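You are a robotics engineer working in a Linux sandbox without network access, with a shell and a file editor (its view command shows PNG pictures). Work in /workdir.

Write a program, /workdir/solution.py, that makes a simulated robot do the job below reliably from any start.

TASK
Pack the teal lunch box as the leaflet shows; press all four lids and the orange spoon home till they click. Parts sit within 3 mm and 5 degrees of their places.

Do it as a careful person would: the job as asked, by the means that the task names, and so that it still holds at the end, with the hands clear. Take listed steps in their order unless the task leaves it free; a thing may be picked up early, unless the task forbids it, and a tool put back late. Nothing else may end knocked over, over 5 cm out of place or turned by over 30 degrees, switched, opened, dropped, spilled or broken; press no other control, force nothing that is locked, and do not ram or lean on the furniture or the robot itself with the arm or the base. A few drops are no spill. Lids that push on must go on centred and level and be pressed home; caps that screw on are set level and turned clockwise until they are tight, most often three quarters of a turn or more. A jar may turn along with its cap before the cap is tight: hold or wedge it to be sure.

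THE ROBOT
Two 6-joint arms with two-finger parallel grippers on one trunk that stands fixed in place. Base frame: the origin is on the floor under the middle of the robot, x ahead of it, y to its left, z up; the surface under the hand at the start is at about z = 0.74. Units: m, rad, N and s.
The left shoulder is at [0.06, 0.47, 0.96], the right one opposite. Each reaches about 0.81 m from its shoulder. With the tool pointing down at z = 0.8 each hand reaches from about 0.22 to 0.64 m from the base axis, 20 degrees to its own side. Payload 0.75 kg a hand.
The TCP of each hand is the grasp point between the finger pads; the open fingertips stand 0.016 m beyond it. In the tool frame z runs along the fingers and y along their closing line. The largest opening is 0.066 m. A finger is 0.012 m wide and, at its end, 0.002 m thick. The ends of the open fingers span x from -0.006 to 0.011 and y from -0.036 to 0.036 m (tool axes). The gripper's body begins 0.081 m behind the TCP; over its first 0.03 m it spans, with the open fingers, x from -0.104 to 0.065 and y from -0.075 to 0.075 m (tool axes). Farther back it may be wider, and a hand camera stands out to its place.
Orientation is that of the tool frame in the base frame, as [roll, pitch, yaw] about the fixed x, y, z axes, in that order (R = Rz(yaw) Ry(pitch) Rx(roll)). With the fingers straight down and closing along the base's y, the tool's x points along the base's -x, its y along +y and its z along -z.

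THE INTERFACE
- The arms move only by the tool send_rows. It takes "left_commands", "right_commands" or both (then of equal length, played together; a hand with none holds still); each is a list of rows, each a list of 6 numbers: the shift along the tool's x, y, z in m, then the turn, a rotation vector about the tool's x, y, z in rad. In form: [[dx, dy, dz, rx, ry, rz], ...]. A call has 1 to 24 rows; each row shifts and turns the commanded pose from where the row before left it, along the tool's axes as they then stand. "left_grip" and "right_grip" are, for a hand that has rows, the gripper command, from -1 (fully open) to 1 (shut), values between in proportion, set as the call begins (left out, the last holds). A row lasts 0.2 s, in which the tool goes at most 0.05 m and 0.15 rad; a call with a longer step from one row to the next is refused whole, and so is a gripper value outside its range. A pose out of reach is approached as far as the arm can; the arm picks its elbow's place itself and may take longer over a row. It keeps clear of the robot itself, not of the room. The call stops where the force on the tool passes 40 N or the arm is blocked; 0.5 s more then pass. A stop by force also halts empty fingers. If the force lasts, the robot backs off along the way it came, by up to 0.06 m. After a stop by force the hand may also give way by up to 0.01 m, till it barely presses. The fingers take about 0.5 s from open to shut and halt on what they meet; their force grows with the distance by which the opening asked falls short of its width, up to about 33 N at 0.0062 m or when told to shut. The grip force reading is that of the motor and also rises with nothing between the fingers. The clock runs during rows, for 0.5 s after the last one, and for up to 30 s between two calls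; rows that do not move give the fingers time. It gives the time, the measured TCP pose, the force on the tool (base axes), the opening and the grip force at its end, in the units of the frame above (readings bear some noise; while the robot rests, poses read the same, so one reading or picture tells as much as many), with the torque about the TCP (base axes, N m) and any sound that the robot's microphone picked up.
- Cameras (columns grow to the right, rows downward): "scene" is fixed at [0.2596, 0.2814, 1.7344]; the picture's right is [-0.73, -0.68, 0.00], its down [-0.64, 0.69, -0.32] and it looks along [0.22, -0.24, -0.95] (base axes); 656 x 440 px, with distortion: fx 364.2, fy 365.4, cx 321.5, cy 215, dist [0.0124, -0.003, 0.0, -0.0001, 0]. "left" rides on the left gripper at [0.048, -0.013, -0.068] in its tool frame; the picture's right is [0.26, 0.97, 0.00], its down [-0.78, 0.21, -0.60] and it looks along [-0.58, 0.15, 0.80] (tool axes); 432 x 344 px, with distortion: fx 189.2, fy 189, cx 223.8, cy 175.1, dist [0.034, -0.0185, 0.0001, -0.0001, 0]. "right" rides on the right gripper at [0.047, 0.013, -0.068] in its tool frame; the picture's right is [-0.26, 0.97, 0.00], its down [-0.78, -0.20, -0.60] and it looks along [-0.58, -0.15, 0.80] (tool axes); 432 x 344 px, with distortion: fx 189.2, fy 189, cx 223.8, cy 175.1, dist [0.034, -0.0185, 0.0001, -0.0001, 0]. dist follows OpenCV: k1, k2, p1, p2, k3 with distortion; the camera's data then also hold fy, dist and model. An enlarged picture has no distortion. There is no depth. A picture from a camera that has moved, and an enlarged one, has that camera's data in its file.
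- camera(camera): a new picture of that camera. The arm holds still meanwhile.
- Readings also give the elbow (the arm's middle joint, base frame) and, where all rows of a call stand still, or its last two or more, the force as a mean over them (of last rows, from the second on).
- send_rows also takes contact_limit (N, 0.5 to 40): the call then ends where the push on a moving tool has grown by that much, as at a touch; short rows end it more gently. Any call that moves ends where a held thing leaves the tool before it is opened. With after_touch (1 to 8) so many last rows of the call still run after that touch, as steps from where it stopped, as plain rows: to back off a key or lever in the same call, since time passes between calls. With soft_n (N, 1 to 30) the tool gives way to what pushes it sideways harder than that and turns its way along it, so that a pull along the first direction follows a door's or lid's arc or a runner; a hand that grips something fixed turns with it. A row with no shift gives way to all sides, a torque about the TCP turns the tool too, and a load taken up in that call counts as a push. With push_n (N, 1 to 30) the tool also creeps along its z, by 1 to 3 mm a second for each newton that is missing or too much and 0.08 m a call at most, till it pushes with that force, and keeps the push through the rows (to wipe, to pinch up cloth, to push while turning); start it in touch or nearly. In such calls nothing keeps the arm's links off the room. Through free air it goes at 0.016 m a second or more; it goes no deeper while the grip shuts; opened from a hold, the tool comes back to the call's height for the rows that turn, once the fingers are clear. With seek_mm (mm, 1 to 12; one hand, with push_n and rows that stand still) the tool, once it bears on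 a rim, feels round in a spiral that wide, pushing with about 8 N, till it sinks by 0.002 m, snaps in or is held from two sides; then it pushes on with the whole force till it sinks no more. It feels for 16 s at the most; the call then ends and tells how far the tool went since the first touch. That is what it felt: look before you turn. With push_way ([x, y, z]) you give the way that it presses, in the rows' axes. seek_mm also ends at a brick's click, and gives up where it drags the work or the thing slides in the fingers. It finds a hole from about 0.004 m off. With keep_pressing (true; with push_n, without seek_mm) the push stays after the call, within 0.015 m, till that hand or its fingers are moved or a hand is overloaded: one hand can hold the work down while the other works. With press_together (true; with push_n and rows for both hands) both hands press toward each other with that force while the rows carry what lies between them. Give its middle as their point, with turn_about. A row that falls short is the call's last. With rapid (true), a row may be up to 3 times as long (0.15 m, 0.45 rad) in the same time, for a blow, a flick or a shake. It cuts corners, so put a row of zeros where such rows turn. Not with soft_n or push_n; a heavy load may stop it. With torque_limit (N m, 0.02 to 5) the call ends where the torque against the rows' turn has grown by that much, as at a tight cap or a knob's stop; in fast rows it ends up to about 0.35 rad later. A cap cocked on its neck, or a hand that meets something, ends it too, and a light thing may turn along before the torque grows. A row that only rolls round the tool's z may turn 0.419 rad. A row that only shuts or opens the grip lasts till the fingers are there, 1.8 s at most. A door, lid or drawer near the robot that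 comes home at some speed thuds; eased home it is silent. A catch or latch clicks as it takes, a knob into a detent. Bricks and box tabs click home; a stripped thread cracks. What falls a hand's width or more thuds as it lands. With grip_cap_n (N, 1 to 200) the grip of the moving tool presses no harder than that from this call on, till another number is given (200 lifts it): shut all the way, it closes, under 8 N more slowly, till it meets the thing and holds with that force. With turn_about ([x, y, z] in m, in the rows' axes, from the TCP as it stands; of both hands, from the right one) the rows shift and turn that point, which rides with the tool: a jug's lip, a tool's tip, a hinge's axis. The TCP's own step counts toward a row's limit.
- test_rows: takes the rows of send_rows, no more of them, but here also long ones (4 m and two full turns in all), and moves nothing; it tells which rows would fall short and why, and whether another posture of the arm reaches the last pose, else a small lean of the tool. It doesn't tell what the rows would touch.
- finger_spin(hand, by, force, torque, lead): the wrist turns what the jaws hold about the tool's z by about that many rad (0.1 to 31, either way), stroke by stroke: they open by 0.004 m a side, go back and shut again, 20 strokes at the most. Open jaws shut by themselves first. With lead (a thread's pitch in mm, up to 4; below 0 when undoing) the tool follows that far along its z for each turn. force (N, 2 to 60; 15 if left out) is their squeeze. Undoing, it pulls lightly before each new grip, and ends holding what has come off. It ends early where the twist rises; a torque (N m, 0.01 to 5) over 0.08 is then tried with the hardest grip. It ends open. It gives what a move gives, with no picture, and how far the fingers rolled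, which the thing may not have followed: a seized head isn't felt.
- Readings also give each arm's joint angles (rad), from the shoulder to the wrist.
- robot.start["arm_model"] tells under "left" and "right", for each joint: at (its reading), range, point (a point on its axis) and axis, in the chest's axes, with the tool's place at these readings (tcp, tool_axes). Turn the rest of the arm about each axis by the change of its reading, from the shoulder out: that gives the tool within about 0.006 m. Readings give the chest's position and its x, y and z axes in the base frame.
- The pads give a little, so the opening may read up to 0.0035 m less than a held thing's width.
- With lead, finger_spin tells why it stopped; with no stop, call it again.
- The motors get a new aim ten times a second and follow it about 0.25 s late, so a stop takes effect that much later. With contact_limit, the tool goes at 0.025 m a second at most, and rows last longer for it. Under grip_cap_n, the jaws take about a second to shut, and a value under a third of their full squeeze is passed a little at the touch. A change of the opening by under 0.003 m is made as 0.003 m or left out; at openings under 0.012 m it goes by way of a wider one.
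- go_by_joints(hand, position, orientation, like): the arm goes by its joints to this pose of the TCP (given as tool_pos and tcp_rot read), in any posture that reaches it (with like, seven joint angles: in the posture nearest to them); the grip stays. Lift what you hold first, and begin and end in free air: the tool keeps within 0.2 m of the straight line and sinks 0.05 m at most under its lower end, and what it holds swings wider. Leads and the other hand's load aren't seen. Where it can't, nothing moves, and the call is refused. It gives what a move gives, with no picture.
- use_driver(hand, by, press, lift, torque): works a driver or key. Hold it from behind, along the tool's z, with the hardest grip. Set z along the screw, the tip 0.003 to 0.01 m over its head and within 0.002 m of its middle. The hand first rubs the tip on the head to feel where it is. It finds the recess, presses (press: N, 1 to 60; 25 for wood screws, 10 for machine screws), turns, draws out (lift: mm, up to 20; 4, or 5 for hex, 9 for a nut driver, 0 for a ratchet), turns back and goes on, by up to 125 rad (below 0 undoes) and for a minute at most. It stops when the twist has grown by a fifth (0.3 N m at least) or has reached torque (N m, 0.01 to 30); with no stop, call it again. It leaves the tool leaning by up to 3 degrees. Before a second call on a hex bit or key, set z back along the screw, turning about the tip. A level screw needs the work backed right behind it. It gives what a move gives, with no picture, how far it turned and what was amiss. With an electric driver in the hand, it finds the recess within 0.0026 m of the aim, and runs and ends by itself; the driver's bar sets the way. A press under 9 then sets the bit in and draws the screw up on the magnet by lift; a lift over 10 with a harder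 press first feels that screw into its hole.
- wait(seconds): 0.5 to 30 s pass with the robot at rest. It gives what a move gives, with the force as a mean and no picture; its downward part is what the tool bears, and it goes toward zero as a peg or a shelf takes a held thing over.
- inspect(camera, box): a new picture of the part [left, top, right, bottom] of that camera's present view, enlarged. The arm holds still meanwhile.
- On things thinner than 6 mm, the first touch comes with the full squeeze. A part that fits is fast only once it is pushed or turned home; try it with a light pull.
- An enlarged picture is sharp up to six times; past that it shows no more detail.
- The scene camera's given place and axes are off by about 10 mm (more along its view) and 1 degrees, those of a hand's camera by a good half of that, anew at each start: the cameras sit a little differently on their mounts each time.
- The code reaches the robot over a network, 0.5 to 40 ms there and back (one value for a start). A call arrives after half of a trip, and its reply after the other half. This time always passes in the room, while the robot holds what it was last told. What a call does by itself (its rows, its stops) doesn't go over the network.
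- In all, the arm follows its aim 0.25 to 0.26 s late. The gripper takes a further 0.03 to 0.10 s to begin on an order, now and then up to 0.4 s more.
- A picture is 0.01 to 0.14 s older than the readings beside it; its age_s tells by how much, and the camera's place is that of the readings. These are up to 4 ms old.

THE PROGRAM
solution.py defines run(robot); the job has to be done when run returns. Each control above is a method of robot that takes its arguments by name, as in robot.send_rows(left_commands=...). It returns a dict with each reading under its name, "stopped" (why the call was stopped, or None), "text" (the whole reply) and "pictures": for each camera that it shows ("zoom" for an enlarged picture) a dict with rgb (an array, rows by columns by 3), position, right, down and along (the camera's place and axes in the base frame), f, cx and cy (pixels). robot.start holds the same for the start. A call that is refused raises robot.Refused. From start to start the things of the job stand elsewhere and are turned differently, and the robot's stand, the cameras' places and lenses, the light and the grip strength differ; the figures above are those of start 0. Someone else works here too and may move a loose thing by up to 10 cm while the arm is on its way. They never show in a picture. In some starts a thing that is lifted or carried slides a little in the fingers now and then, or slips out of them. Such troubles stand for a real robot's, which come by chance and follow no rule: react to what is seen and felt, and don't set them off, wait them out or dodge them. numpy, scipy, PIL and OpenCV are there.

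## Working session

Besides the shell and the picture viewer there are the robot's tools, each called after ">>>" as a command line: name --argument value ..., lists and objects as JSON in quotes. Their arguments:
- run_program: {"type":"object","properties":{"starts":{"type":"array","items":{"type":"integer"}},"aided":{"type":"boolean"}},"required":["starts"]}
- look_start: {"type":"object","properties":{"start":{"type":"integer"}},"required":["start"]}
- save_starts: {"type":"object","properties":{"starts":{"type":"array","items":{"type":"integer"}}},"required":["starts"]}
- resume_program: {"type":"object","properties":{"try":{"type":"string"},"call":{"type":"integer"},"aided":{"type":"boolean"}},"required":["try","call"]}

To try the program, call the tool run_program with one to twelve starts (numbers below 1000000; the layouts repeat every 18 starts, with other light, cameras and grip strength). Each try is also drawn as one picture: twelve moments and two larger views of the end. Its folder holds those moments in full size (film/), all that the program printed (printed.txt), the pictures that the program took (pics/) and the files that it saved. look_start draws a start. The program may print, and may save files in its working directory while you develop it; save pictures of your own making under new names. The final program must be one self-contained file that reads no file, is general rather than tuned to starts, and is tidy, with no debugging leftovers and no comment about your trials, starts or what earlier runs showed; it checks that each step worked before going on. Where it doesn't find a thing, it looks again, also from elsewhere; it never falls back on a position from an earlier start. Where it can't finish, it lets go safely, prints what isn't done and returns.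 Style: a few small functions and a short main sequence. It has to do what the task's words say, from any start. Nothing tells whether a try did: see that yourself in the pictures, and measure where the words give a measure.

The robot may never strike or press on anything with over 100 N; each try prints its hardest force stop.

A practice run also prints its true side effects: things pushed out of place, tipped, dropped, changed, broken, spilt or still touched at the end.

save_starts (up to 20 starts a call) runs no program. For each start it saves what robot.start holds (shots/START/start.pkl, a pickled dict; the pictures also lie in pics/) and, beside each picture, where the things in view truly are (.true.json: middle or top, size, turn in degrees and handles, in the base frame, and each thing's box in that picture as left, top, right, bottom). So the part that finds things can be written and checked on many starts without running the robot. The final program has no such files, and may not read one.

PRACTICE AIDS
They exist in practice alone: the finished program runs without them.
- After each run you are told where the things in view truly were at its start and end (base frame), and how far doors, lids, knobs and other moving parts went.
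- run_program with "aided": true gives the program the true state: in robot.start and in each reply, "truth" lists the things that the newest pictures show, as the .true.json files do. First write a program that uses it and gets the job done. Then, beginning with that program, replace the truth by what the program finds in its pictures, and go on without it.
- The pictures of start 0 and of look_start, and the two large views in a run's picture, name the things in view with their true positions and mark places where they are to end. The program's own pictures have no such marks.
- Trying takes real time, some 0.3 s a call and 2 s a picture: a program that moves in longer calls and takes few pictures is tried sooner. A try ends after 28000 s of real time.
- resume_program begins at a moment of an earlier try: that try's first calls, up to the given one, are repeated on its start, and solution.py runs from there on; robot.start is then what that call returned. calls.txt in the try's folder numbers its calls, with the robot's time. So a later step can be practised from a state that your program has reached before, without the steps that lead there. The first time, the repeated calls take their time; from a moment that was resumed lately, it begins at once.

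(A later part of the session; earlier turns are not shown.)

```bash
cd /workdir; wc -l src/*; cat src/70_work.py
```

```text
  124 src/10_basics.py
  207 src/20_shapes.py
  287 src/30_vision.py
  394 src/40_arm.py
  198 src/50_bench.py
  180 src/60_plan.py
  400 src/70_work.py
   92 src/80_jobs.py
   36 src/90_main.py
 1918 total


# ---------------------------------------------------------------- moving and looking

VIEWS = ((0.55, 65, 0), (0.42, 72, 25), (0.42, 55, -25), (0.45, 85, 0))  # distance, elevation and bearing


def above(bench, hand, tool, margin, gap):
    """That tool pose over the given one in which hand and load stay gap above all that is within margin of them."""
    depth = Relief(bench.standing(), tool[:3, 3], margin).depth(tool, hand.hull())
    return raised(tool, max(depth + gap, 0))


def travel(bench, hand, goal):
    """Goes to goal over the top of all things."""
    tops = [apply(thing.pose, thing.points)[:, 2].max() for thing in bench.standing() if thing.radius < 0.3]
    ceiling, hull = max(tops + [TABLE + 0.06]) + 0.032, hand.hull()
    start, end = (raised(tool, max(ceiling - apply(tool, hull)[:, 2].min(), 0)) for tool in (hand.tool.pose, goal))
    hand.trim[:] = 0
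    hand.go(start, end, goal, speed=FAST)
    hand.restart()


def snap(eyes, *things):
    """Pictures by these eyes; one that is far from the things takes a close-up of them."""
    points = np.vstack([apply(thing.pose, thing.points) for thing in things])
    return {eye: eye.picture(points if norm(points.mean(0) - eye.tool.pose[:3, 3]) > 0.2 else None) for eye in eyes}


def watch(bench, hand):
    """Takes an empty hand aside, to where its camera has the box in view."""
    goal = hand.view(bench.box.pose[:3, 3] + (0, 0, 0.12), 0.39, 29)
    if not hand.load and norm(offset(hand.tool.pose, goal)[:3]) > 0.04:
        travel(bench, hand, goal)
        if bench.box.found:
            bench.adjust(snap([hand], bench.box), bench.box)


def viewpoints(bench, middle, overhead):
    """Gives eyes that have middle in view: the overhead one on demand, then the nearer empty hand from several sides."""
    for hand in bench.hands:
        watch(bench, hand)
    if overhead:
        yield bench.overhead
    hand = min(bench.hands, key=lambda hand: norm(hand.shoulder - middle) + (hand.load is not None))
    hand.grip(WIDE_OPEN)
    for view in VIEWS:
        travel(bench, hand, hand.view(middle, *view))
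        yield hand


def identify(bench, thing, pictures, middle, reach, likely, least):
    """Looks for a thing in one picture: first in the likely places, then anywhere within reach of middle."""
    picture, = pictures.values()
    likely = [place for place in likely if len(bench.vacant(thing, place[None, :3, 3]))]
    if not bench.choose(thing, pictures, likely, STANDING, 0.4, lead=10 * (thing.ends > 1)):
        bench.choose(thing, pictures, bench.candidates(thing, picture, middle, reach), ROUGH + thing.askew, least)
    if thing.found and thing.radius > 0.1:
        bench.adjust(pictures, loose={thing: STANDING if likely else ROUGH})


def seek(bench, things, middle, reach, holders=()):
    """Looks for things around middle from one viewpoint after another. Holders gives likely places, by a thing's name.

    Some look alike, so all are first only rated, and those that show most clearly then claim their places first.
    """
    size = min(thing.radius for thing in things)
    for eye in viewpoints(bench, middle, overhead=size > 0.13):
        pictures = {eye: eye.picture(middle + grid((1, 1, 0), 1) * (reach + size / 2))}
        for thing, match in bench.adjust(pictures).items():
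            thing.found &= not (thing in things and match.count > 20 and match.share < 0.4)
        for least in (np.inf, 0.55)[len(things) == 1:]:
            for thing in sorted(things, key=lambda thing: -thing.clarity):
                if not thing.found:
                    identify(bench, thing, pictures, middle, reach, dict(holders).get(thing.name, ()), least)
        loose = [thing for thing in bench.standing() if bench.box not in thing.chain()]
        for one, other in combinations(loose, 2):
            if one.resembles(other) and {one, other} & set(things):
                bench.tell_apart((one, other), pictures[eye])
        if all(thing.found for thing in things):
            return True
    return False


def find_again(bench, thing):
    """Looks for a thing that is not where the map has it: nearby first, then farther around."""
    thing.attach(None)
    thing.found, middle, yaw = False, thing.pose[:3, 3] * (1, 1, 0) + (0, 0, TABLE), yaw_of(thing.pose)
    if not any(seek(bench, [thing], middle, reach) for reach in (0.13, 0.3)):
        raise Trouble(f"the {thing.name} is not to be found")
    if (thing.ends > 1 or thing in bench.trays) and np.cos(yaw_of(thing.pose) - yaw) < 0:
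        thing.local = thing.local @ at(yaw=180)
    if thing not in [bench.box] + bench.trays:
        inside = (np.abs(inv(bench.box.pose) @ thing.pose)[:2, 3] < (0.11, 0.075)).all()
        thing.attach(bench.box if inside else min(bench.trays, key=lambda tray: norm((tray.pose - thing.pose)[:3, 3])))


def take_stock(bench):
    """Looks from above whether all things are where the map has them, and finds those that aren't."""
    for hand in bench.hands:
        watch(bench, hand)
    for base in [bench.box] + bench.trays:
        pictures = snap([bench.overhead], base)
        matches = bench.adjust(pictures, base) if base.found else {}
        if total(matches, bench.family(base)).share < 0.35:
            find_again(bench, base)
            pictures = snap([bench.overhead], base)
            matches = bench.adjust(pictures, base)
        for thing in bench.family(base)[1:]:
            if thing in matches and matches[thing].count > 25 and matches[thing].share < 0.25 and base in bench.trays:
                place = bench.nudged(thing, pictures[bench.overhead], thing.local)
                thing.found = bench.choose(thing, pictures, [place], STANDING, 0.4) > 0
    for thing in bench.kit:
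        if not thing.found:
            find_again(bench, thing)


def require(bench, matches, thing, least):
    """Counts a thing as lost unless it and what it carries have shown in the pictures."""
    if max(matches[thing].share, total(matches, bench.family(thing)).share) < least:
        thing.found = False
        raise Trouble(f"the {thing.name} is not where it was")


# ---------------------------------------------------------------- handling things

FIRM = 36  # N, the hardest push for a part that clicks


def take(bench, hand, thing, grip, grips, squeeze=200):
    """Grips a thing, after two looks from close by."""
    watch(bench, bench.other(hand))
    hand.grip(WIDE_OPEN)
    travel(bench, hand, above(bench, hand, thing.pose @ grip, 25 * MM, 25 * MM))
    for first in (True, False):
        pictures = snap([hand], thing)
        require(bench, bench.adjust(pictures, thing), thing, 0.4)
        if thing.ends > 1 and bench.choose(thing, pictures, [thing.local, thing.local @ at(yaw=180)], PACKED, lead=10) > 1:
            raise Trouble(f"the {thing.name} lies the other way round")
        gate = above(bench, hand, raised(thing.pose @ grip, 10 * MM), 7 * MM, 6 * MM)
        if first or hand.miss(gate, TIP) > 2 * MM:
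            hand.approach(raised(gate, 12 * MM), gate, thing.pose @ grip, TIP, 2 * MM)
    hand.grip(grips.loose if bench.box in thing.chain()[1:] else grips.wide)
    if not hand.lower(TIP, thing.pose @ grip) or hand.miss(thing.pose @ grip, TIP) > 4 * MM:
        raise Trouble(f"the fingers did not get down to the {thing.name}")
    hand.grip(0, squeeze)
    if not hand.holds(grips.width):
        thing.found = False
        raise Trouble(f"the fingers did not close on the {thing.name} as they should")


def let_go(bench, hand, grips):
    """Opens the fingers a little, and draws them up along their pads till they are clear."""
    held = hand.width
    for more in (4 * MM, 7 * MM):
        if hand.width < held + 2.5 * MM:
            hand.grip(max(grips.loose, held + more))
    hand.load, across = None, hand.tool.pose[:3, 1]
    hand.shift(pose(14 * MM * ((0, 0, 1) - across[2] * across)) @ hand.tool.pose, TIP)
    hand.go(above(bench, hand, hand.tool.pose, 10 * MM, 20 * MM))


def slide_box(bench, hand, grip, grips, stand):
    """Slides the box over the table, and looks where it has ended."""
    box = bench.box
    try:
        take(bench, hand, box, grip, grips)
        way = [moved(box.pose, share * offset(box.pose, stand)) for share in (0.35, 0.7, 1)]
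        box.attach(hand.tool)
        *stops, goal = way @ inv(box.local)
        hand.go(*stops, goal)
        hand.go(pose((goal - hand.tool.pose)[:3, 3]) @ goal)  # the box's drag holds the soft arm back
    finally:
        box.local, box.parent = flat(*box.pose[:2, 3], TABLE, yaw_of(box.pose)), None
        hand.relax()
        let_go(bench, hand, grips)
    find_again(bench, box)


def stand_box(bench, jobs):
    """Brings the box to where both hands reach their places in it, unless it stands there."""
    for _ in range(3):
        slide = choose_stand(bench, jobs)
        if not slide:
            break
        slide_box(bench, *slide)


def fetch(bench, job):
    """Takes a thing and lifts it clear."""
    hand, thing = job.hand, job.thing
    grip, hold = choose_grip(bench, job)
    take(bench, hand, thing, grip, job.grips, job.squeeze)
    job.done = False
    away = clearing(bench, thing) if job.rocks and thing.parent in bench.trays else np.zeros(3)
    if thing.parent in bench.trays:
        job.origin = thing.parent, inv(thing.parent.pose) @ pose(away) @ thing.pose
    miss = apply(inv(hand.tool.pose) @ thing.pose @ grip, TIP) - TIP
    square, tray = thing.pose @ hold @ pose(-miss * (1, 0, 1)), thing.parent
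    thing.local, thing.parent, hand.load = pose(miss * (1, 0, 1)) @ inv(hold), hand.tool, thing
    if abs(grip[2, 1] - hold[2, 1]) > 0.05 and tray in bench.trays:
        hand.go(square, speed=SLOW)  # what is taken askew jams in its holder; at full stretch the tray comes along a little
        tray.local = pose((apply(hand.tool.pose, TIP) - apply(square, TIP)) * (1, 1, 0)) @ tray.local
    hand.go(raised(hand.tool.pose, 25 * MM), speed=SLOW)
    if away.any():
        raise BadHold(f"the {thing.name} lay against something, and has to be laid flat first")


def check_load(bench, job):
    """Sees how the held thing lies in the fingers and to its host.

    What shows badly is taken as it was last seen: a host that is covered, and glossy food that mirrors the box's walls.
    """
    hand, thing, base = job.hand, job.thing, job.host.chain()[-1]
    if not hand.holds(job.grips.width):
        raise Trouble(f"the {thing.name} has slipped out")
    pictures = snap([*bench.hands, bench.overhead] if job.covers else bench.hands, base, thing)
    fixed = [base, bench.other(hand), bench.overhead] if job.covers else []
    mirrors = [thing] if job.soft and base is bench.box and job.misfit()[1] < 42 * MM else []
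    matches = bench.adjust(pictures, base, fixed=fixed + mirrors)
    if matches[thing].share < 0.7 and bench.has_slid(hand, pictures):
        bench.adjust(pictures, base, fixed=fixed)
        raise Trouble(f"the {thing.name} has slid in the fingers")
    if not job.covers or job.misfit()[1] > 18 * MM:
        require(bench, matches, base, 0.25)


def aim(bench, job, tool, step, onward, play):
    """Brings the held thing to a step from its seat, and looks whether it is there."""
    hand = job.hand
    for _ in range(3):
        spot = apply(job.thing.local, job.thing.middle)
        hand.approach(above(bench, hand, raised(tool(step), 12 * MM), 4 * MM, 8 * MM), tool(step), tool(onward), spot, play)
        check_load(bench, job)
        if hand.miss(tool(step), spot) < 1.4 * play:
            break


def insert(bench, job):
    """Brings the held thing to its first gate, and lowers it through the others. Tells whether it has got to its seat."""
    hand, thing, (way_round, rise) = job.hand, job.thing, choose_seat(bench, job)
    far_end = at(yaw=180 * (thing.ends > 1 and job.place[:3, 0] @ (job.place[:3, 3] - hand.shoulder) < 0))
    end = pose((0, 0, rise + (1.5 if job.soft else -1.5) * MM))
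    steps = [far_end @ step @ far_end for step in job.gates] + [end]  # the far end first, so that no joint has to turn back

    def tool(step):
        return job.place @ step @ way_round @ inv(thing.local)

    clear = raised(steps[0], (above(bench, hand, tool(steps[0]), 6 * MM, 6 * MM) - tool(steps[0]))[2, 3])
    onward = steps[2] if len(steps) > 2 else raised(end, 4 * MM)
    aim(bench, job, tool, clear, clear if job.soft else onward, 2.5 * MM)
    for good in (1.2, 1.7, 0) if job.soft else (0,):
        aim(bench, job, tool, steps[0], onward, job.play)
        spot, way, free = apply(thing.local, thing.middle), [tool(step) for step in steps[1:]], True
        if job.sway:
            hand.lower(spot, *way[:-3])
            hand.wriggle(spot, way[-3], job.sway * job.place[:3, 1])
        if way:
            free = hand.lower(spot, *way[-2 * (job.sway > 0):])
            check_load(bench, job)
        aside, height, tilt = job.misfit()
        if aside < good * MM or not free:
            break
    most = (job.drop if job.soft and free else rise) + job.stroke + 4.5 * MM
    return aside < job.slack + job.leeway and height < most and (tilt < 1.1 * DEG or not job.covers)


def deliver(bench, job):
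    """Puts the held thing on its seat, and lets go."""
    hand, thing, job.clicks = job.hand, job.thing, bench.robot.clicks
    watch(bench, bench.other(hand))
    if job.covers:
        require(bench, bench.adjust(snap([bench.other(hand), bench.overhead], job.host), job.host), job.host, 0.4)
    hover = job.place @ (job.gates or [at()])[0] @ choose_seat(bench, job)[0] @ inv(thing.local)
    travel(bench, hand, above(bench, hand, hover, 25 * MM, 32 * MM))
    check_load(bench, job)
    if not insert(bench, job) and not job.clicked():
        raise Trouble(f"the {thing.name} did not go down on to its seat")
    if job.held_home:
        hand.press(FIRM, apply(thing.local, thing.middle))
        if not job.clicked():
            raise Trouble(f"the {thing.name} did not click")
    elif not job.soft:
        hand.relax()
    thing.attach(job.host)
    job.settle(job.stroke * (not job.clicked()))
    let_go(bench, hand, job.grips)


def may_stay(bench, job):
    """Whether a thing is on its seat, or else is food that lies close to it where no finger gets at it."""
    return job.seated(job.slack) or job.soft and job.seated(9 * MM) and pick_costs(bench, job)[0].min() > UNFIT / 2


def check_seat(bench, job):
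    """Looks where a thing has come to lie. If nothing guides it, a look from straight above decides between that and the map."""
    thing, base, expected = job.thing, job.host.chain()[-1], job.thing.local
    job.hand.grip(WIDE_OPEN)
    matches = bench.adjust(snap(bench.hands, base), base, {thing: RELEASED})
    if job.clicked():
        thing.local, job.done = job.seat @ at(yaw=yaw_of(inv(job.seat) @ thing.local) / DEG * (thing.period < np.pi)), True
        return
    require(bench, matches, thing, 0.3)
    if job.soft and job.seated(9 * MM):
        job.settle()
        seen = thing.local
        travel(bench, job.hand, job.hand.view(apply(thing.pose, thing.middle), 0.2, 88))
        bench.adjust(snap([job.hand], base), base, {thing: STANDING})
        thing.local = flat(*np.median([expected, seen, thing.local], axis=0)[:3, 3], yaw_of(thing.local))
        job.error = job.misfit()[0]
    if not may_stay(bench, job):
        raise Trouble(f"the {thing.name} does not sit right")
    if not job.stroke:
        job.settle()
        job.done = True


def tamp(bench, job):
    """Presses a thing home with the shut fingertips."""
    hand, thing = job.hand, job.thing
    top = apply(thing.pose, (*apply(job.grips.tools[0, 0], TIP)[:2], thing.points[:, 2].max()))
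    goal = pose(top - apply(hand.tool.pose, TIP)) @ hand.tool.pose
    hand.grip(0)
    hand.approach(raised(goal, 22 * MM), raised(goal, 10 * MM), goal, TIP, 1.5 * MM)
    hand.lower(TIP, goal)
    hand.press(FIRM, TIP)
    hand.go(above(bench, hand, hand.tool.pose, 10 * MM, 20 * MM))


def put_back(bench, job):
    """Sets the held thing down where it came from."""
    host, seat = job.origin
    plain = dict(gates=(at(z=22),), slack=4.5 * MM, sway=0, stroke=0, held_home=False, covers=False)
    deliver(bench, replace(job, host=host, seat=seat, **plain))


def carry_back(bench, job):
    """Takes the held thing to above where it came from."""
    hand, (host, seat) = job.hand, job.origin
    travel(bench, hand, raised(pose((host.pose @ seat - job.thing.pose)[:3, 3]) @ hand.tool.pose, 0.07))


def recover(bench, job):
    """After a mishap: frees the hand from what it touches, and finds what has been lost."""
    hand, thing = job.hand, job.thing
    slipped = hand.load and not hand.holds(job.grips.width)
    if slipped:
        thing.attach(None)
        hand.load, thing.found = None, False
    if hand.load:
        tilt = np.cross(thing.pose[:3, 2], (0, 0, 1)).clip(-0.1, 0.1)
        if job.sway and job.misfit()[0] < 10 * MM:  # what is wedged askew comes free when its low end is raised
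            hand.go(raised(about(thing.pose[:3, 3], turn(tilt)), norm(tilt) * thing.radius) @ hand.tool.pose, speed=SLOW)
        hand.go(above(bench, hand, raised(hand.tool.pose, 10 * MM), 6 * MM, 10 * MM))
    else:
        hand.grip(max(hand.width + 3 * MM, job.grips.loose))
        hand.go(above(bench, hand, raised(hand.tool.pose, 30 * MM), 10 * MM, 20 * MM))
    if slipped and job.misfit()[0] < 10 * MM:
        hand.grip(WIDE_OPEN)
        thing.attach(job.host)
        bench.choose(thing, snap(bench.hands, job.host), [raised(job.seat, job.stroke)], RELEASED, 0.65)
    lost = not all(other.found for other in bench.kit)
    if hand.load and (lost or job.covers):
        carry_back(bench, job)
    if lost:
        take_stock(bench)


def attempt(bench, job, rest, anew):
    """Tries once to get a part on to its seat. If it is still held, it is first set down and taken anew on demand."""
    if job.hand.load and anew:
        with suppress(BadHold):
            put_back(bench, job)
    if not job.hand.load and (anew or not may_stay(bench, job)):
        stand_box(bench, [job] + rest)
        fetch(bench, job)
    if job.hand.load:
        deliver(bench, job)
    check_seat(bench, job)
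    for _ in range(2):
        if not job.done:
            tamp(bench, job)
            check_seat(bench, job)
    if not job.done:
        raise BadHold(f"the {job.thing.name} does not click")


def pack(bench, job, rest):
    """Gets one part on to its seat, in as many attempts as it takes. The rest are the jobs still to come."""
    mishap = None
    for number in range(12):
        try:
            if mishap:
                recover(bench, job)
            attempt(bench, job, rest, anew=isinstance(mishap, BadHold) or number % 4 == 3)
            return
        except Trouble as trouble:
            print(f"{job.thing.name}: {trouble}")
            mishap, job.leeway = trouble, 0.2 * MM * number
    raise Trouble(f"the {job.thing.name} could not be packed")
```

```bash
cd /workdir; cat src/80_jobs.py src/90_main.py
```

```text
# ---------------------------------------------------------------- the leaflet

ROLLS = ((0, 0), (5, 1), (-5, 1), (10, 4), (-10, 4), (16, 9), (-16, 9))  # of a grip, in degrees, with their costs


def along(z, *spots):
    """Spots to grip along a thing, from either side; each is given as x and a cost."""
    return [(x, 0, z, yaw, cost) for x, cost in spots for yaw in (0, 180)]


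def divider_jobs(bench):
    def job(thing, seat, spots, gates):
        grips = Grips(3, along(30, *spots), (0, 12, 24, 35, 43, 51), ROLLS)
        return Job(thing, bench.right, bench.box, seat, grips, gates, play=0.8 * MM, drop=15 * MM, sway=2.2 * MM)

    long = bench.add("long divider", divider_shape(221, (3, 9, 35, 41)), ends=2, thin=True)
    gates = (*(at(x, 0, z, tilt=2) for x, z in ((-2.2, 61), (-1.8, 56), (1.2, 49), (0.8, 39))), at(z=29))
    jobs = [job(long, at(0, 12.5, 4.3), ((-20, 0), (-55, 0.8), (65, 1)), gates)]
    gates = tuple(at(x, 0, z) for x, z in ((2, 56), (2, 50), (-1, 49), (0, 36), (0, 27)))
    for x in (6, 38):
        short = bench.add("short divider", divider_shape(86), 180, thin=True)
        jobs.append(job(short, at(x, -32.5, 4.3, 90), ((0, 0), (16, 0.5), (-16, 0.5), (30, 1.5), (-30, 1.5)), gates))
    return jobs


def pot_jobs(bench):
    pots = {colour: bench.add(f"{colour} {filling} pot", pot_shape(colour), 15)
            for colour, filling in (("green", "guacamole"), ("red", "salsa"), ("yellow", "queso"))}
    jobs = [Job(pot, bench.left, bench.box, at(x, 45, 4.3), Grips(48.5, [(0, 0, 25, 0, 0)]), (at(z=12),), drop=4 * MM)
            for pot, x in zip(pots.values(), (-70, 0, 70))]
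    for colour, pot in pots.items():
        lid, grips = bench.add(f"{colour} pot lid", pot_lid_shape(colour), 15), Grips(57, [(0, 0, 2.5, 0, 0)])
        jobs.append(Job(lid, bench.left, pot, at(z=32), grips, (at(z=24),), play=0.8 * MM, stroke=4 * MM))
    return jobs


def food_jobs(bench):
    def job(thing, seat, grips, gates, **more):
        return Job(thing, bench.left, bench.box, seat, grips, gates, slack=2.3 * MM, soft=True, **more)

    grips = Grips(36, [(x, 0, 18, 0, abs(x) / 3) for x in (0, -12, 12)])
    jobs = [job(bench.add("foil burrito", burrito_shape(), 180), at(-53.2, y, 4.3), grips, (),
                play=0.7 * MM, drop=40 * MM, squeeze=5, rocks=True) for y in (-54.3, -10.8)]
    ice, mandarin = bench.add("blue ice pack", ice_shape(), 180), bench.add("mandarin", mandarin_shape(), 15)
    return jobs + [job(ice, at(22, -32.5, 4.3, 90), Grips(20, [(0, 0, 37, 0, 0)]), (at(z=50),), drop=10 * MM),
                   job(mandarin, at(75.2, -32.5, 4.3), Grips(50, [(0, 0, 14, 0, 0)]), (at(z=56),), drop=10 * MM, squeeze=5)]


def closing_jobs(bench):
    spoon = bench.add("orange spoon", spoon_shape())
    lid_grips = Grips(16, along(12, (0, 0), (15, 1), (-15, 1)), rolls=ROLLS[:3])
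    spoon_grips = Grips(12, along(3, (-20, 0), (-10, 0.5), (-30, 0.5)), rolls=ROLLS[:3])
    return [Job(bench.lid, bench.right, bench.box, at(z=52), lid_grips, (at(z=9),),
                play=0.6 * MM, slack=1.6 * MM, stroke=1 * MM, held_home=True, covers=True),
            Job(spoon, bench.right, bench.lid, at(21.2, -50, 9), spoon_grips, (at(z=13),),
                play=0.7 * MM, slack=2.2 * MM, stroke=9 * MM, held_home=True)]


def list_jobs(bench):
    """The parts in the leaflet's order, with their places in the box. Its y leads to the side with the three rings."""
    return divider_jobs(bench) + pot_jobs(bench) + food_jobs(bench) + closing_jobs(bench)


def survey(bench, jobs):
    """Finds the box, the board and the tray, and the parts on these."""
    for hand in bench.hands:
        stops = viewpoints(bench, bench.box.pose[:3, 3] - (0, 0.1 * hand.sign, 0), overhead=True)
        if not (hand.find_mount() or any(hand.find_mount() for _ in stops)):
            raise Trouble(f"the {hand.side} camera does not see its fingers")
    if not any(seek(bench, [bench.box], bench.box.pose[:3, 3], reach) for reach in (0.16, 0.3)):
        raise Trouble("the box is not to be found")
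    for hand, name, width, colour in ((bench.left, "board", 228, "wood"), (bench.right, "tray", 268, "dark")):
        tray, parts = bench.add(name, tray_shape(width, colour), 180), [job.thing for job in jobs if job.hand is hand]
        if not any(seek(bench, [tray], bench.box.pose[:3, 3] - (0.04, 0.28 * hand.sign, 0), reach) for reach in (0.12, 0.2)):
            raise Trouble(f"the {name} is not to be found")
        tray.local = max((tray.local @ turned for turned in tray.symmetries), key=lambda place: place[0, 1])
        bench.trays.append(tray)
        surroundings = bench.add("surroundings", surroundings_shape(width, -hand.sign))
        surroundings.parent, surroundings.found = tray, True
        holders = {"long divider": [tray.pose @ at(0, 85, 4, yaw) for yaw in (0, 180)],
                   "short divider": [tray.pose @ at(x, 142, 4) for x in (60, -60)]}
        if not any(seek(bench, parts, tray.pose[:3, 3], reach, holders) for reach in (0.18, 0.3)):
            raise Trouble("not found: " + ", ".join(part.name for part in parts if not part.found))
        for one, twin in combinations(parts, 2):
            if one.name == twin.name:
                one.local, twin.local = sorted((one.local, twin.local), key=lambda place: norm(place[:3, 3] - hand.shoulder))
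        for part in parts:
            part.attach(tray)
    for hand in bench.hands:
        bench.adjust(snap([hand], bench.box))


# ---------------------------------------------------------------- the whole job

def give_up(bench, job):
    """Sets down what is still held: on the place that it came from if that can be done, or else gently beside it."""
    hand = job.hand
    with suppress(Trouble):
        recover(bench, job)
        if hand.load:
            put_back(bench, job)
    if hand.load:
        carry_back(bench, job)
        clearance = -Relief(bench.standing(), hand.tool.pose[:3, 3], 0).depth(hand.tool.pose, hand.hull())
        hand.lower(TIP, raised(hand.tool.pose, -clearance))
        let_go(bench, hand, job.grips)


def run(robot):
    bench = Bench(robot)
    jobs = list_jobs(bench)
    try:
        survey(bench, jobs)
        for number, job in enumerate(jobs):
            pack(bench, job, jobs[number + 1:])
    except Trouble as trouble:
        print(f"Giving up: {trouble}.")
    for job in jobs:
        if job.hand.load is job.thing:
            with suppress(Trouble):
                give_up(bench, job)
    for hand in bench.hands:
        with suppress(Trouble):
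            watch(bench, hand)
    undone = [job.thing.name for job in jobs if not job.done or job.error > 3 * MM]
    print("Not done: " + ", ".join(undone) if undone else "The lunch box is packed and closed.")
```

```bash
cd /workdir; cat src/50_bench.py src/60_plan.py
```

```text
# ---------------------------------------------------------------- the map

PACKED, STANDING = spread(1, 1, 0, 0, 0, 0.5), spread(2.5, 2.5, 0, 0, 0, 1)
ASTRAY, ROUGH = spread(4, 4, 0, 0, 0, 3), spread(8, 8, 0, 0, 0, 5)
FIXED = np.zeros(6)
HELD, RELEASED = spread(1.5, 0.7, 1.5, 1, 2, 1), spread(2, 2, 2, 2, 2, 3)


class Relief:
    """How high the bodies, each widened by margin, stand around a spot."""

    CELL, SIZE = 0.5 * MM, 1500

    def __init__(self, bodies, middle, margin):
        self.corner, self.heights = middle[:2] - self.CELL * self.SIZE / 2, np.full((self.SIZE, self.SIZE), TABLE, np.float32)
        slices = []
        for points in (apply(body.pose, piece.points) for body in bodies for piece in body.pieces if piece.planes is not None):
            slices += [points[points[:, 2] > level - 0.6 * MM] for level in np.unique(points[:, 2].round(3))]
        for points in sorted(slices, key=lambda points: points[:, 2].min()):
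            hull = cv2.convexHull(self.cells(points))
            cv2.fillConvexPoly(self.heights, hull, float(points[:, 2].min()))
            cv2.polylines(self.heights, [hull], True, float(points[:, 2].min()), max(1, round(2 * margin / self.CELL)))

    def cells(self, points):
        return np.round((points[..., :2] - self.corner) / self.CELL).astype(np.int32)

    def at(self, points):
        cells = self.cells(points).clip(0, self.SIZE - 1)
        return self.heights[cells[..., 1], cells[..., 0]]

    def depth(self, poses, points):
        """For each pose, how far it would have to rise for all its points to be free."""
        world = apply_each(poses, points)
        return (self.at(world) - world[..., 2]).max(-1)


class Bench:
    """The two hands, and the map of the things that they have found."""

    def __init__(self, robot):
        self.robot = Link(robot)
        self.hands = self.left, self.right = Hand(self.robot, "left"), Hand(self.robot, "right")
        self.overhead = Overhead(self.robot)
        self.kit, self.trays = [], []
        self.box, self.lid = self.add("teal lunch box", box_shape(), ends=2), self.add("lunch box lid", box_lid_shape(), ends=2)
        self.box.local = flat(0.45, 0.03, TABLE)  # where the search for it begins

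    def add(self, *details, **more):
        self.kit.append(Body(*details, **more))
        return self.kit[-1]

    def other(self, hand):
        return self.left if hand is self.right else self.right

    def things(self):
        return [thing for thing in self.kit if all(frame.found for frame in thing.chain())]

    def family(self, thing):
        """A thing and all that it carries."""
        return [other for other in self.kit if thing in other.chain()]

    def standing(self, but=None):
        """The things that no hand holds, without one of them and what it carries."""
        return [thing for thing in self.things() if not {but, self.left.tool, self.right.tool} & set(thing.chain())]

    def scene(self):
        return self.things() + [part for hand in self.hands for part in hand.parts + [hand.forearm]]

    def align(self, eye, pictures, marks):
        """Shifts a tool's pose to where its picture of the marks, and the others' pictures of its load, roughly fit."""
        own = pictures[eye]
        sights = [(own, trace(own, marks, self.scene()), -1)]
        others = [picture for picture in pictures.values() if eye.load and picture is not own]
        sights += [(other, trace(other, [eye.load], self.scene()), 1) for other in others]
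        depths = [own.project(apply(line.body.pose, line.points))[1] for _, lines, _ in sights for line in lines]
        if depths:
            depth, (shift, tilt) = np.median(np.concatenate(depths)), 2.4 * eye.spread()[[0, 3]]
            across, step = np.hypot(shift, tilt * depth), 3 * depth / own.f
            shifts = grid((across, across, shift), (step, step, 0.02 * depth)) @ eye.camera.pose[:3, :3].T
            eye.tool.local = pose(best_shifts(sights, shifts, 3, across / 2.4)[0][0]) @ eye.tool.local

    def nudged(self, thing, picture, place):
        """A place for a standing thing, shifted by up to a finger's width to where the thing roughly fits a picture."""
        before, thing.local = thing.local, place
        lines = trace(picture, self.family(thing), self.scene())
        if lines:
            step = max(1.5 * picture.project(thing.pose[:3, 3])[1] / picture.f, 0.8 * MM)
            shift = best_shifts([(picture, lines, 1)], grid((12 * MM, 12 * MM, 0), step), 2.5, 7 * MM)[0][0]
            place = place @ inv(thing.pose) @ pose(shift) @ thing.pose
        thing.local = before
        return place

    def adjust(self, pictures, focus=None, loose=(), fixed=()):
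        """Fits the map and the cameras to pictures, given by eye. The loose things come with the doubt in their poses."""
        things, eyes = self.things(), sorted((eye for eye in pictures if eye not in fixed), key=lambda eye: bool(eye.load))
        marks = [thing for thing in self.standing() if not focus or focus.chain()[-1] in thing.chain()]
        loose = {**{eye.load: HELD for eye in eyes if eye.load}, **({focus: ASTRAY + focus.askew} if focus else {}), **dict(loose)}
        guess = Guess({**{thing: PACKED if thing.parent else STANDING for thing in things}, **loose,
                       **{thing: FIXED for thing in things if thing in fixed}, **{eye.tool: eye.spread() for eye in eyes}})
        bodies, results = things + [finger for eye in eyes if eye.load for finger in eye.fingers], []
        for twist in (0, 1.3, -1.3):
            guess.undo()
            for eye in eyes:
                eye.tool.local = moved(eye.tool.local, twist * eye.spread() * np.r_[0, 0, 0, eye.tool.pose[:3, 2]])
                self.align(eye, pictures, marks)
                if focus and focus not in fixed and eye is eyes[0] and twist >= 0:
                    focus.local = self.nudged(focus, pictures[eye], focus.local)
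            matches = fit(pictures.values(), bodies, self.scene(), guess, ((24, 3), (10, 2), (5, 1), (2, 0)))
            whole = total(matches, {*marks, *loose})
            results.append((total(matches, things).merit - 1.5 * surprise(guess.offsets()), whole, matches, guess.present()))
            if whole.share > 0.8:
                break
        _, whole, matches, poses = max(results, key=lambda result: result[0])
        if whole.all_hits < 12 or whole.share < 0.38:
            guess.undo()
            return {thing: Match() for thing in things}
        guess.restore(poses)
        for thing, before in zip(things, guess.poses):
            match = total(matches, self.family(thing))
            if match.share < (0.25 if thing in loose else 0.6 + 3 / (match.count + 1)):
                thing.local = before
        for eye in eyes:
            eye.trust(np.clip(2.4 - 3.3 * whole.share, 0, 0.6))
        return matches

    def vacant(self, thing, spots):
        """Those of the spots where nothing else stands, nor a twin close by, at the height of what is there."""
        others = self.standing(but=thing)
        spots = np.c_[spots[:, :2], Relief(others, spots.mean(0), 5 * MM).at(spots)]
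        for twin in [other for other in others if other.name == thing.name]:
            spots = spots[norm(spots - twin.pose[:3, 3], axis=1) > 25 * MM]
        return spots[spots[:, 2] < TABLE + 6 * MM]

    def candidates(self, thing, picture, middle, reach):
        """The few poses, upright and within reach of middle, in which a thing's outline lies best on a picture."""
        step = max(2.5 * MM, 2.2 * picture.project(middle)[1] / picture.f)
        spots = self.vacant(thing, middle[:2] + grid((reach, reach), step))
        spots, family = spots[picture.contains(picture.project(spots)[0])], self.family(thing)
        trials, chosen, before = [], [], thing.local
        for yaw in np.arange(0, thing.period / thing.ends, 1.5 * step / thing.radius) if len(spots) else ():
            thing.local = flat(*middle, yaw)
            lines = trace(picture, [body for body in family if body is thing or body.radius > 0.1], family, spacing=3, crop=False)
            shifts, scores = best_shifts([(picture, lines, 1)], spots - middle, 2.5)
            trials += [(score, flat(*(middle + shift), yaw)) for shift, score in zip(shifts[:60], scores)]
        for score, thing.local in sorted(trials, key=lambda trial: -trial[0])[:600]:
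            if score > 0.2 and len(chosen) < 12 and all(norm((thing.local - other)[:3, 3]) > 12 * MM for _, other in chosen):
                chosen.append((score + 0.15 * tint(picture, thing), thing.local))
        thing.local, chosen = before, sorted(chosen, key=lambda trial: -trial[0])[:4]
        return [place @ at(yaw=180 * end) for _, place in chosen for end in range(thing.ends)]

    def choose(self, thing, pictures, places, doubt=ROUGH, least=0.55, lead=0):
        """Puts a thing into the map at that one of the places where it fits pictures best; the first has a lead.

        Gives the number of that place, from 1, or 0 if the thing has less than the least share of hits there.
        """
        results, family, before = [], self.family(thing), (thing.local, thing.found)
        thing.found = True
        for number, thing.local in enumerate(places, 1):
            guess = Guess({thing: doubt, **{eye.tool: eye.spread() for eye in pictures}})
            match = total(fit(pictures.values(), family, self.scene(), guess), family)
            colour = np.mean([tint(picture, thing) for picture in pictures.values()])
            results.append((match.merit + 6 * colour + lead * (number == 1), match.share + 0.1 * colour, number, guess.present()))
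            guess.undo()
        _, thing.clarity, number, poses = max(results, key=lambda result: result[0], default=(0, 0, 0, ()))
        if thing.clarity < least:
            thing.local, thing.found = before
            return 0
        guess.restore(poses)
        return number

    def tell_apart(self, pair, picture):
        """Lets two things that look alike trade places in the map, if a picture fits better that way."""
        before, places, merits = Guess(dict.fromkeys(pair, FIXED)), [thing.pose for thing in pair], []
        for order in (places, places[::-1]):
            for thing, place in zip(pair, order):
                thing.local = self.nudged(thing, picture, thing.local @ inv(thing.pose) @ place)
            merits.append(total(fit([picture], pair, self.scene(), Guess(dict.fromkeys(pair, ASTRAY))), pair).merit)
        if merits[1] < merits[0] + 4:
            before.undo()

    def has_slid(self, hand, pictures):
        """Tells whether a load has slid or swung between the fingers, and if so follows it in the map."""
        thing, before, axes, trials = hand.load, hand.load.local, hand.tool.pose[:3, :3], []
        shifts = grid((21 * MM, 0, 21 * MM), 1.5 * MM) @ axes.T
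        for swing in range(-24, 25, 6):
            thing.local = about(TIP, about_y(swing * DEG)) @ before
            sights = [(picture, trace(picture, [thing], self.scene()), 1) for picture in pictures.values()]
            best, scores = best_shifts(sights, shifts, 2.5, 20 * MM)
            trials.append((scores[0] - abs(swing) / 400, pose(best[0] @ axes) @ thing.local))
        thing.local, trials = before, sorted(trials, key=lambda trial: -trial[0])
        guess = Guess(dict.fromkeys([thing] + [eye.tool for eye in pictures], FIXED))
        slid = self.choose(thing, pictures, [before] + [place for _, place in trials[:3]], HELD, 0.4, lead=22) > 1
        if slid and norm(apply(thing.local, thing.points) - apply(before, thing.points), axis=1).max() > 3.5 * MM:
            return True
        guess.undo()
        return False


# ---------------------------------------------------------------- choosing grips, and a stand for the box

class Grips:
    """Ways to hold a thing: tool poses in its frame, by spot and lean and then by roll. Each spot is x, y, z, yaw and a cost.

    A thing ends square to the pads, whatever the roll with which it was taken.
    """

    def __init__(self, width, spots, leans=(0, -10, 12, 24, 35), rolls=((0, 0),)):
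        tools, costs = [], []
        for (x, y, z, yaw, cost), lean, (roll, extra) in product(spots, leans, rolls):
            rotation = about_z(yaw * DEG) @ about_x(roll * DEG) @ about_y(np.pi - lean * DEG)
            tools.append(pose(np.array([x, y, z + 4.8 * np.sin(abs(lean) * DEG)]) * MM - rotation @ TIP, rotation))
            costs.append(cost + extra * np.cos(lean * DEG) + (lean / 28) ** 2 + 0.5 * (lean < 0))
        self.tools, self.costs = np.reshape(tools, (-1, len(rolls), 4, 4)), np.reshape(costs, (-1, len(rolls)))
        self.held = self.tools[:, :1]
        self.width, self.wide, self.loose = width * MM, min(max(width + 11, 20) * MM, WIDE_OPEN), max(width + 3, 13) * MM


def around(tools, thing, place):
    """Those tool poses on a thing at this place, for each of its symmetries."""
    return place @ thing.symmetries @ tools[..., None, :, :]


@dataclass(eq=False)
class Job:
    """One part to pack. Its seat is a pose on its host; the gates are poses on the way in, from the seat."""
    thing: Body
    hand: Hand
    host: Body
    seat: np.ndarray
    grips: Grips
    gates: tuple
    play: float = 1.2 * MM  # how closely the first gate has to be met
    slack: float = 4.5 * MM  # how far beside its seat it may seem to be
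    drop: float = 1 * MM  # from how high above its seat it may be let go
    sway: float = 0  # how far it is swayed on its way to the last gate but one, to find its slots
    squeeze: float = 200
    stroke: float = 0  # how far it has to be pressed till it clicks
    held_home: bool = False  # whether it is pressed home before it is let go
    soft: bool = False  # whether nothing guides it to its seat
    covers: bool = False  # whether it hides its seat from the cameras
    rocks: bool = False  # whether it lies rolled aside where it leans on something
    origin: tuple = None  # what it was taken from, and its pose on that
    clicks: int = 0  # how many clicks had been heard when it was last brought to its seat
    error: float = 0  # how far beside its seat it was seen to lie
    leeway: float = 0  # what is added to the slack, after attempts that have failed
    done: bool = False

    @property
    def place(self):
        return self.host.pose @ self.seat

    def misfit(self):
        """How far the thing is from its place: sideways, upward and in its tilt."""
        thing, relative = self.thing, inv(self.place) @ self.thing.pose
        x, y, z = apply(relative, thing.middle) - thing.middle
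        twist = abs(wrap(yaw_of(relative), thing.period)) * thing.radius * (thing.period > np.pi / 2)
        return np.hypot(np.hypot(x, y), 0.5 * twist), z, np.arccos(min(relative[2, 2], 1))

    def clicked(self):
        return self.stroke > 0 and self.hand.robot.clicks > self.clicks

    def seated(self, slack):
        aside, height, tilt = self.misfit()
        return aside < slack + self.leeway and height < self.stroke + (7 if self.soft else 3.5) * MM and tilt < 6 * DEG

    def settle(self, height=0):
        """Sets the thing upright in the map, so high above its seat."""
        thing = self.thing
        thing.local = flat(*apply(thing.local, thing.middle)[:2], self.seat[2, 3] + height, yaw_of(thing.local))


def crowding(bodies, tools, hull, drop):
    """What it costs that the gripper comes close to bodies, and how far above these tool poses it has to stay."""
    middle = tools[..., :3, 3].reshape(-1, 3).mean(0)
    rise, near = (Relief(bodies, middle, margin).depth(tools, hull).clip(0) for margin in (0.7 * MM, 3.5 * MM))
    return 2 * (rise / drop) ** 2 + UNFIT * (rise > drop) + np.minimum((near - rise) / (8 * MM), 2), rise


def clearing(bench, thing):
    """A short shift that gives room to a thing that lies against something; none if it lies free."""
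    shifts = np.array(sorted(grid((44 * MM, 44 * MM, 0), 4 * MM), key=norm))
    points = apply(raised(thing.pose, 1.5 * MM), thing.pieces[0].edges(8 * MM))
    reliefs = [Relief(bench.standing(but=thing), thing.pose[:3, 3], margin * MM) for margin in (2.5, 6, 8, 10)]
    room = sum((relief.at(points + shifts[:, None]) < points[:, 2]).all(1) for relief in reliefs)
    return shifts[0 if room[0] else room.argmax()]


def pick_costs(bench, job):
    tools, packed = around(job.grips.tools, job.thing, job.thing.pose), bench.box in job.thing.chain()
    hull = job.hand.hull(job.grips.loose if packed else job.grips.wide)
    cost, rise = crowding(bench.standing(but=job.thing), tools, hull, job.drop if packed and not job.soft else 1.5 * MM)
    return cost + job.hand.strain(tools, fine=False) + job.grips.costs[..., None], rise


def place_costs(bench, job, tools, leeway=0):
    return crowding(bench.standing(but=job.thing), tools, job.hand.hull(job.grips.loose - leeway), job.drop + leeway)


def choose_grip(bench, job):
    """The grip that serves best both to take a thing and to put it in, and how it then holds the thing."""
    grips, (taking, rises) = job.grips, pick_costs(bench, job)
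    tools = around(grips.held, job.thing, job.place)
    totals = taking + (place_costs(bench, job, tools)[0] + job.hand.strain(tools)).min(2, keepdims=True)
    best = grip, roll, symmetry = np.unravel_index(totals.argmin(), totals.shape)
    if totals[best] >= UNFIT:
        job.thing.found = False
        raise Trouble("no grip reaches both the thing and its place")
    job.thing.local = job.thing.local @ job.thing.symmetries[symmetry]
    return raised(grips.tools[grip, roll], rises[best]), raised(grips.held[grip, 0], rises[best])


def choose_seat(bench, job):
    """Which way round a held thing goes in best, and how far above its seat the fingers have to let go."""
    tools, inward = around(inv(job.thing.local), job.thing, job.place), job.hand.shoulder - job.place[:3, 3]
    cost, rise = place_costs(bench, job, tools, (1 if job.soft else 3) * MM)
    cost = cost + job.hand.strain(pose(0.012 * inward) @ tools, fine=False)
    best = (cost - 0.3 * tools[:, :3, 0] @ job.hand.tool.pose[:3, 0]).argmin()
    if cost[best] >= UNFIT:
        raise BadHold("its place can't be reached as it is held")
    return job.thing.symmetries[best], rise[best]


def rehearse(bench, jobs):
    """Packs the box in thought. Gives for each job its tool poses in the box's frame, and their costs apart from the reach."""
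    before, options = [(job.thing.local, job.thing.parent) for job in jobs], []
    for job in jobs:
        tools = around(job.grips.held, job.thing, job.place)
        costs = pick_costs(bench, job)[0].min((1, 2), keepdims=True) + place_costs(bench, job, tools)[0]
        options.append((inv(bench.box.pose) @ tools[costs < UNFIT], costs[costs < UNFIT]))
        job.thing.local, job.thing.parent = job.seat, job.host
    for job, (local, parent) in zip(jobs, before):
        job.thing.local, job.thing.parent = local, parent
    return options


def free_stands(bench):
    """The poses to which the box can be slid in a straight way, its present one first."""
    box, relief = bench.box, Relief(bench.standing(but=bench.box), bench.box.pose[:3, 3], 5 * MM)
    steps = grid((0.22, 0.09, 90 * DEG), (0.012, 0.008, 6 * DEG))
    steps, rim = steps[steps[:, 0] < 0.03], Piece(block((-113, 113), (-78, 78), (2, 3))).edges(20 * MM)
    for share in (1, 0.8, 0.6, 0.4, 0.2):
        stands = np.tile(box.pose, (len(steps), 1, 1))
        stands[:, :2, 3] += share * steps[:, :2]
        stands[:, :3, :3] = Rotation.from_euler("z", share * steps[:, 2:]).as_matrix() @ box.pose[:3, :3]
        steps = steps[relief.depth(stands, rim * (0.93 + 0.07 * share, 0.93 + 0.07 * share, 1)) < 0]
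    return np.array([moved(box.pose, np.array([x, y, 0, 0, 0, yaw])) for x, y, yaw in [(0, 0, 0), *steps]])


def choose_stand(bench, jobs):
    """A better stand for the box, with the hand and the grip to slide it there; None if it stands well enough."""
    box, stands = bench.box, free_stands(bench)
    board, tray = (apply(tray.pose, tray.points)[:, 1] for tray in bench.trays)
    midway = (board.min() + tray.max()) / 2
    totals, urgent = np.zeros(len(stands)), list(takewhile(lambda job: job.hand is jobs[0].hand, jobs))
    for job, (tools, costs) in zip(jobs, rehearse(bench, jobs)):
        ways = [cost + job.hand.strain(stands @ tool) for tool, cost in zip(tools, costs)]
        best = np.min(ways + [np.full(len(stands), UNFIT)], axis=0)
        if job is jobs[0]:  # if no stand serves it, the box is brought to where it has room to turn
            totals += best + (best == UNFIT) * (2 * UNFIT + 0.3 * np.abs(stands[:, 1, 3] - midway) / MM)
        else:
            totals += np.minimum(best, 20) * (1 if job in urgent else 0.35)
    grips, slides = HANDLE_GRIPS if bench.lid.parent is box else WALL_GRIPS, []
    tools, others = grips.tools[:, 0], [thing for thing in bench.standing() if thing is not box]
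    costs = grips.costs[:, 0] + crowding(others, box.pose @ tools, bench.left.hull(grips.wide), 2 * MM)[0]
    for hand in bench.hands:
        ways = costs + sum(hand.strain(place @ tools, fine=False) for place in (box.pose, stands[:, None]))
        effort = 2.5 + 0.5 * len(bench.family(box)) + ways.min(1) + np.abs([yaw_of(stand @ inv(box.pose)) for stand in stands])
        best = (totals + effort + 9 * UNFIT * (effort >= UNFIT)).argmin()
        if effort[best] < UNFIT:
            slides.append((totals[best] + effort[best], (hand, tools[ways[best].argmin()], grips, stands[best])))
    return min([(totals[0], None)] + slides, key=lambda entry: entry[0])[1]


WALL_GRIPS = Grips(3, [(x, y, 48, yaw, 0) for x in (-75, -35, 35, 75) for y in (-77.5, 77.5) for yaw in (0, 180)]
                   + [(x, y, 48, yaw, 0) for x in (-112.5, 112.5) for y in (-40, 48) for yaw in (90, 270)])
HANDLE_GRIPS = Grips(16, [(0, 0, 64, yaw, 0) for yaw in (0, 180)])
```

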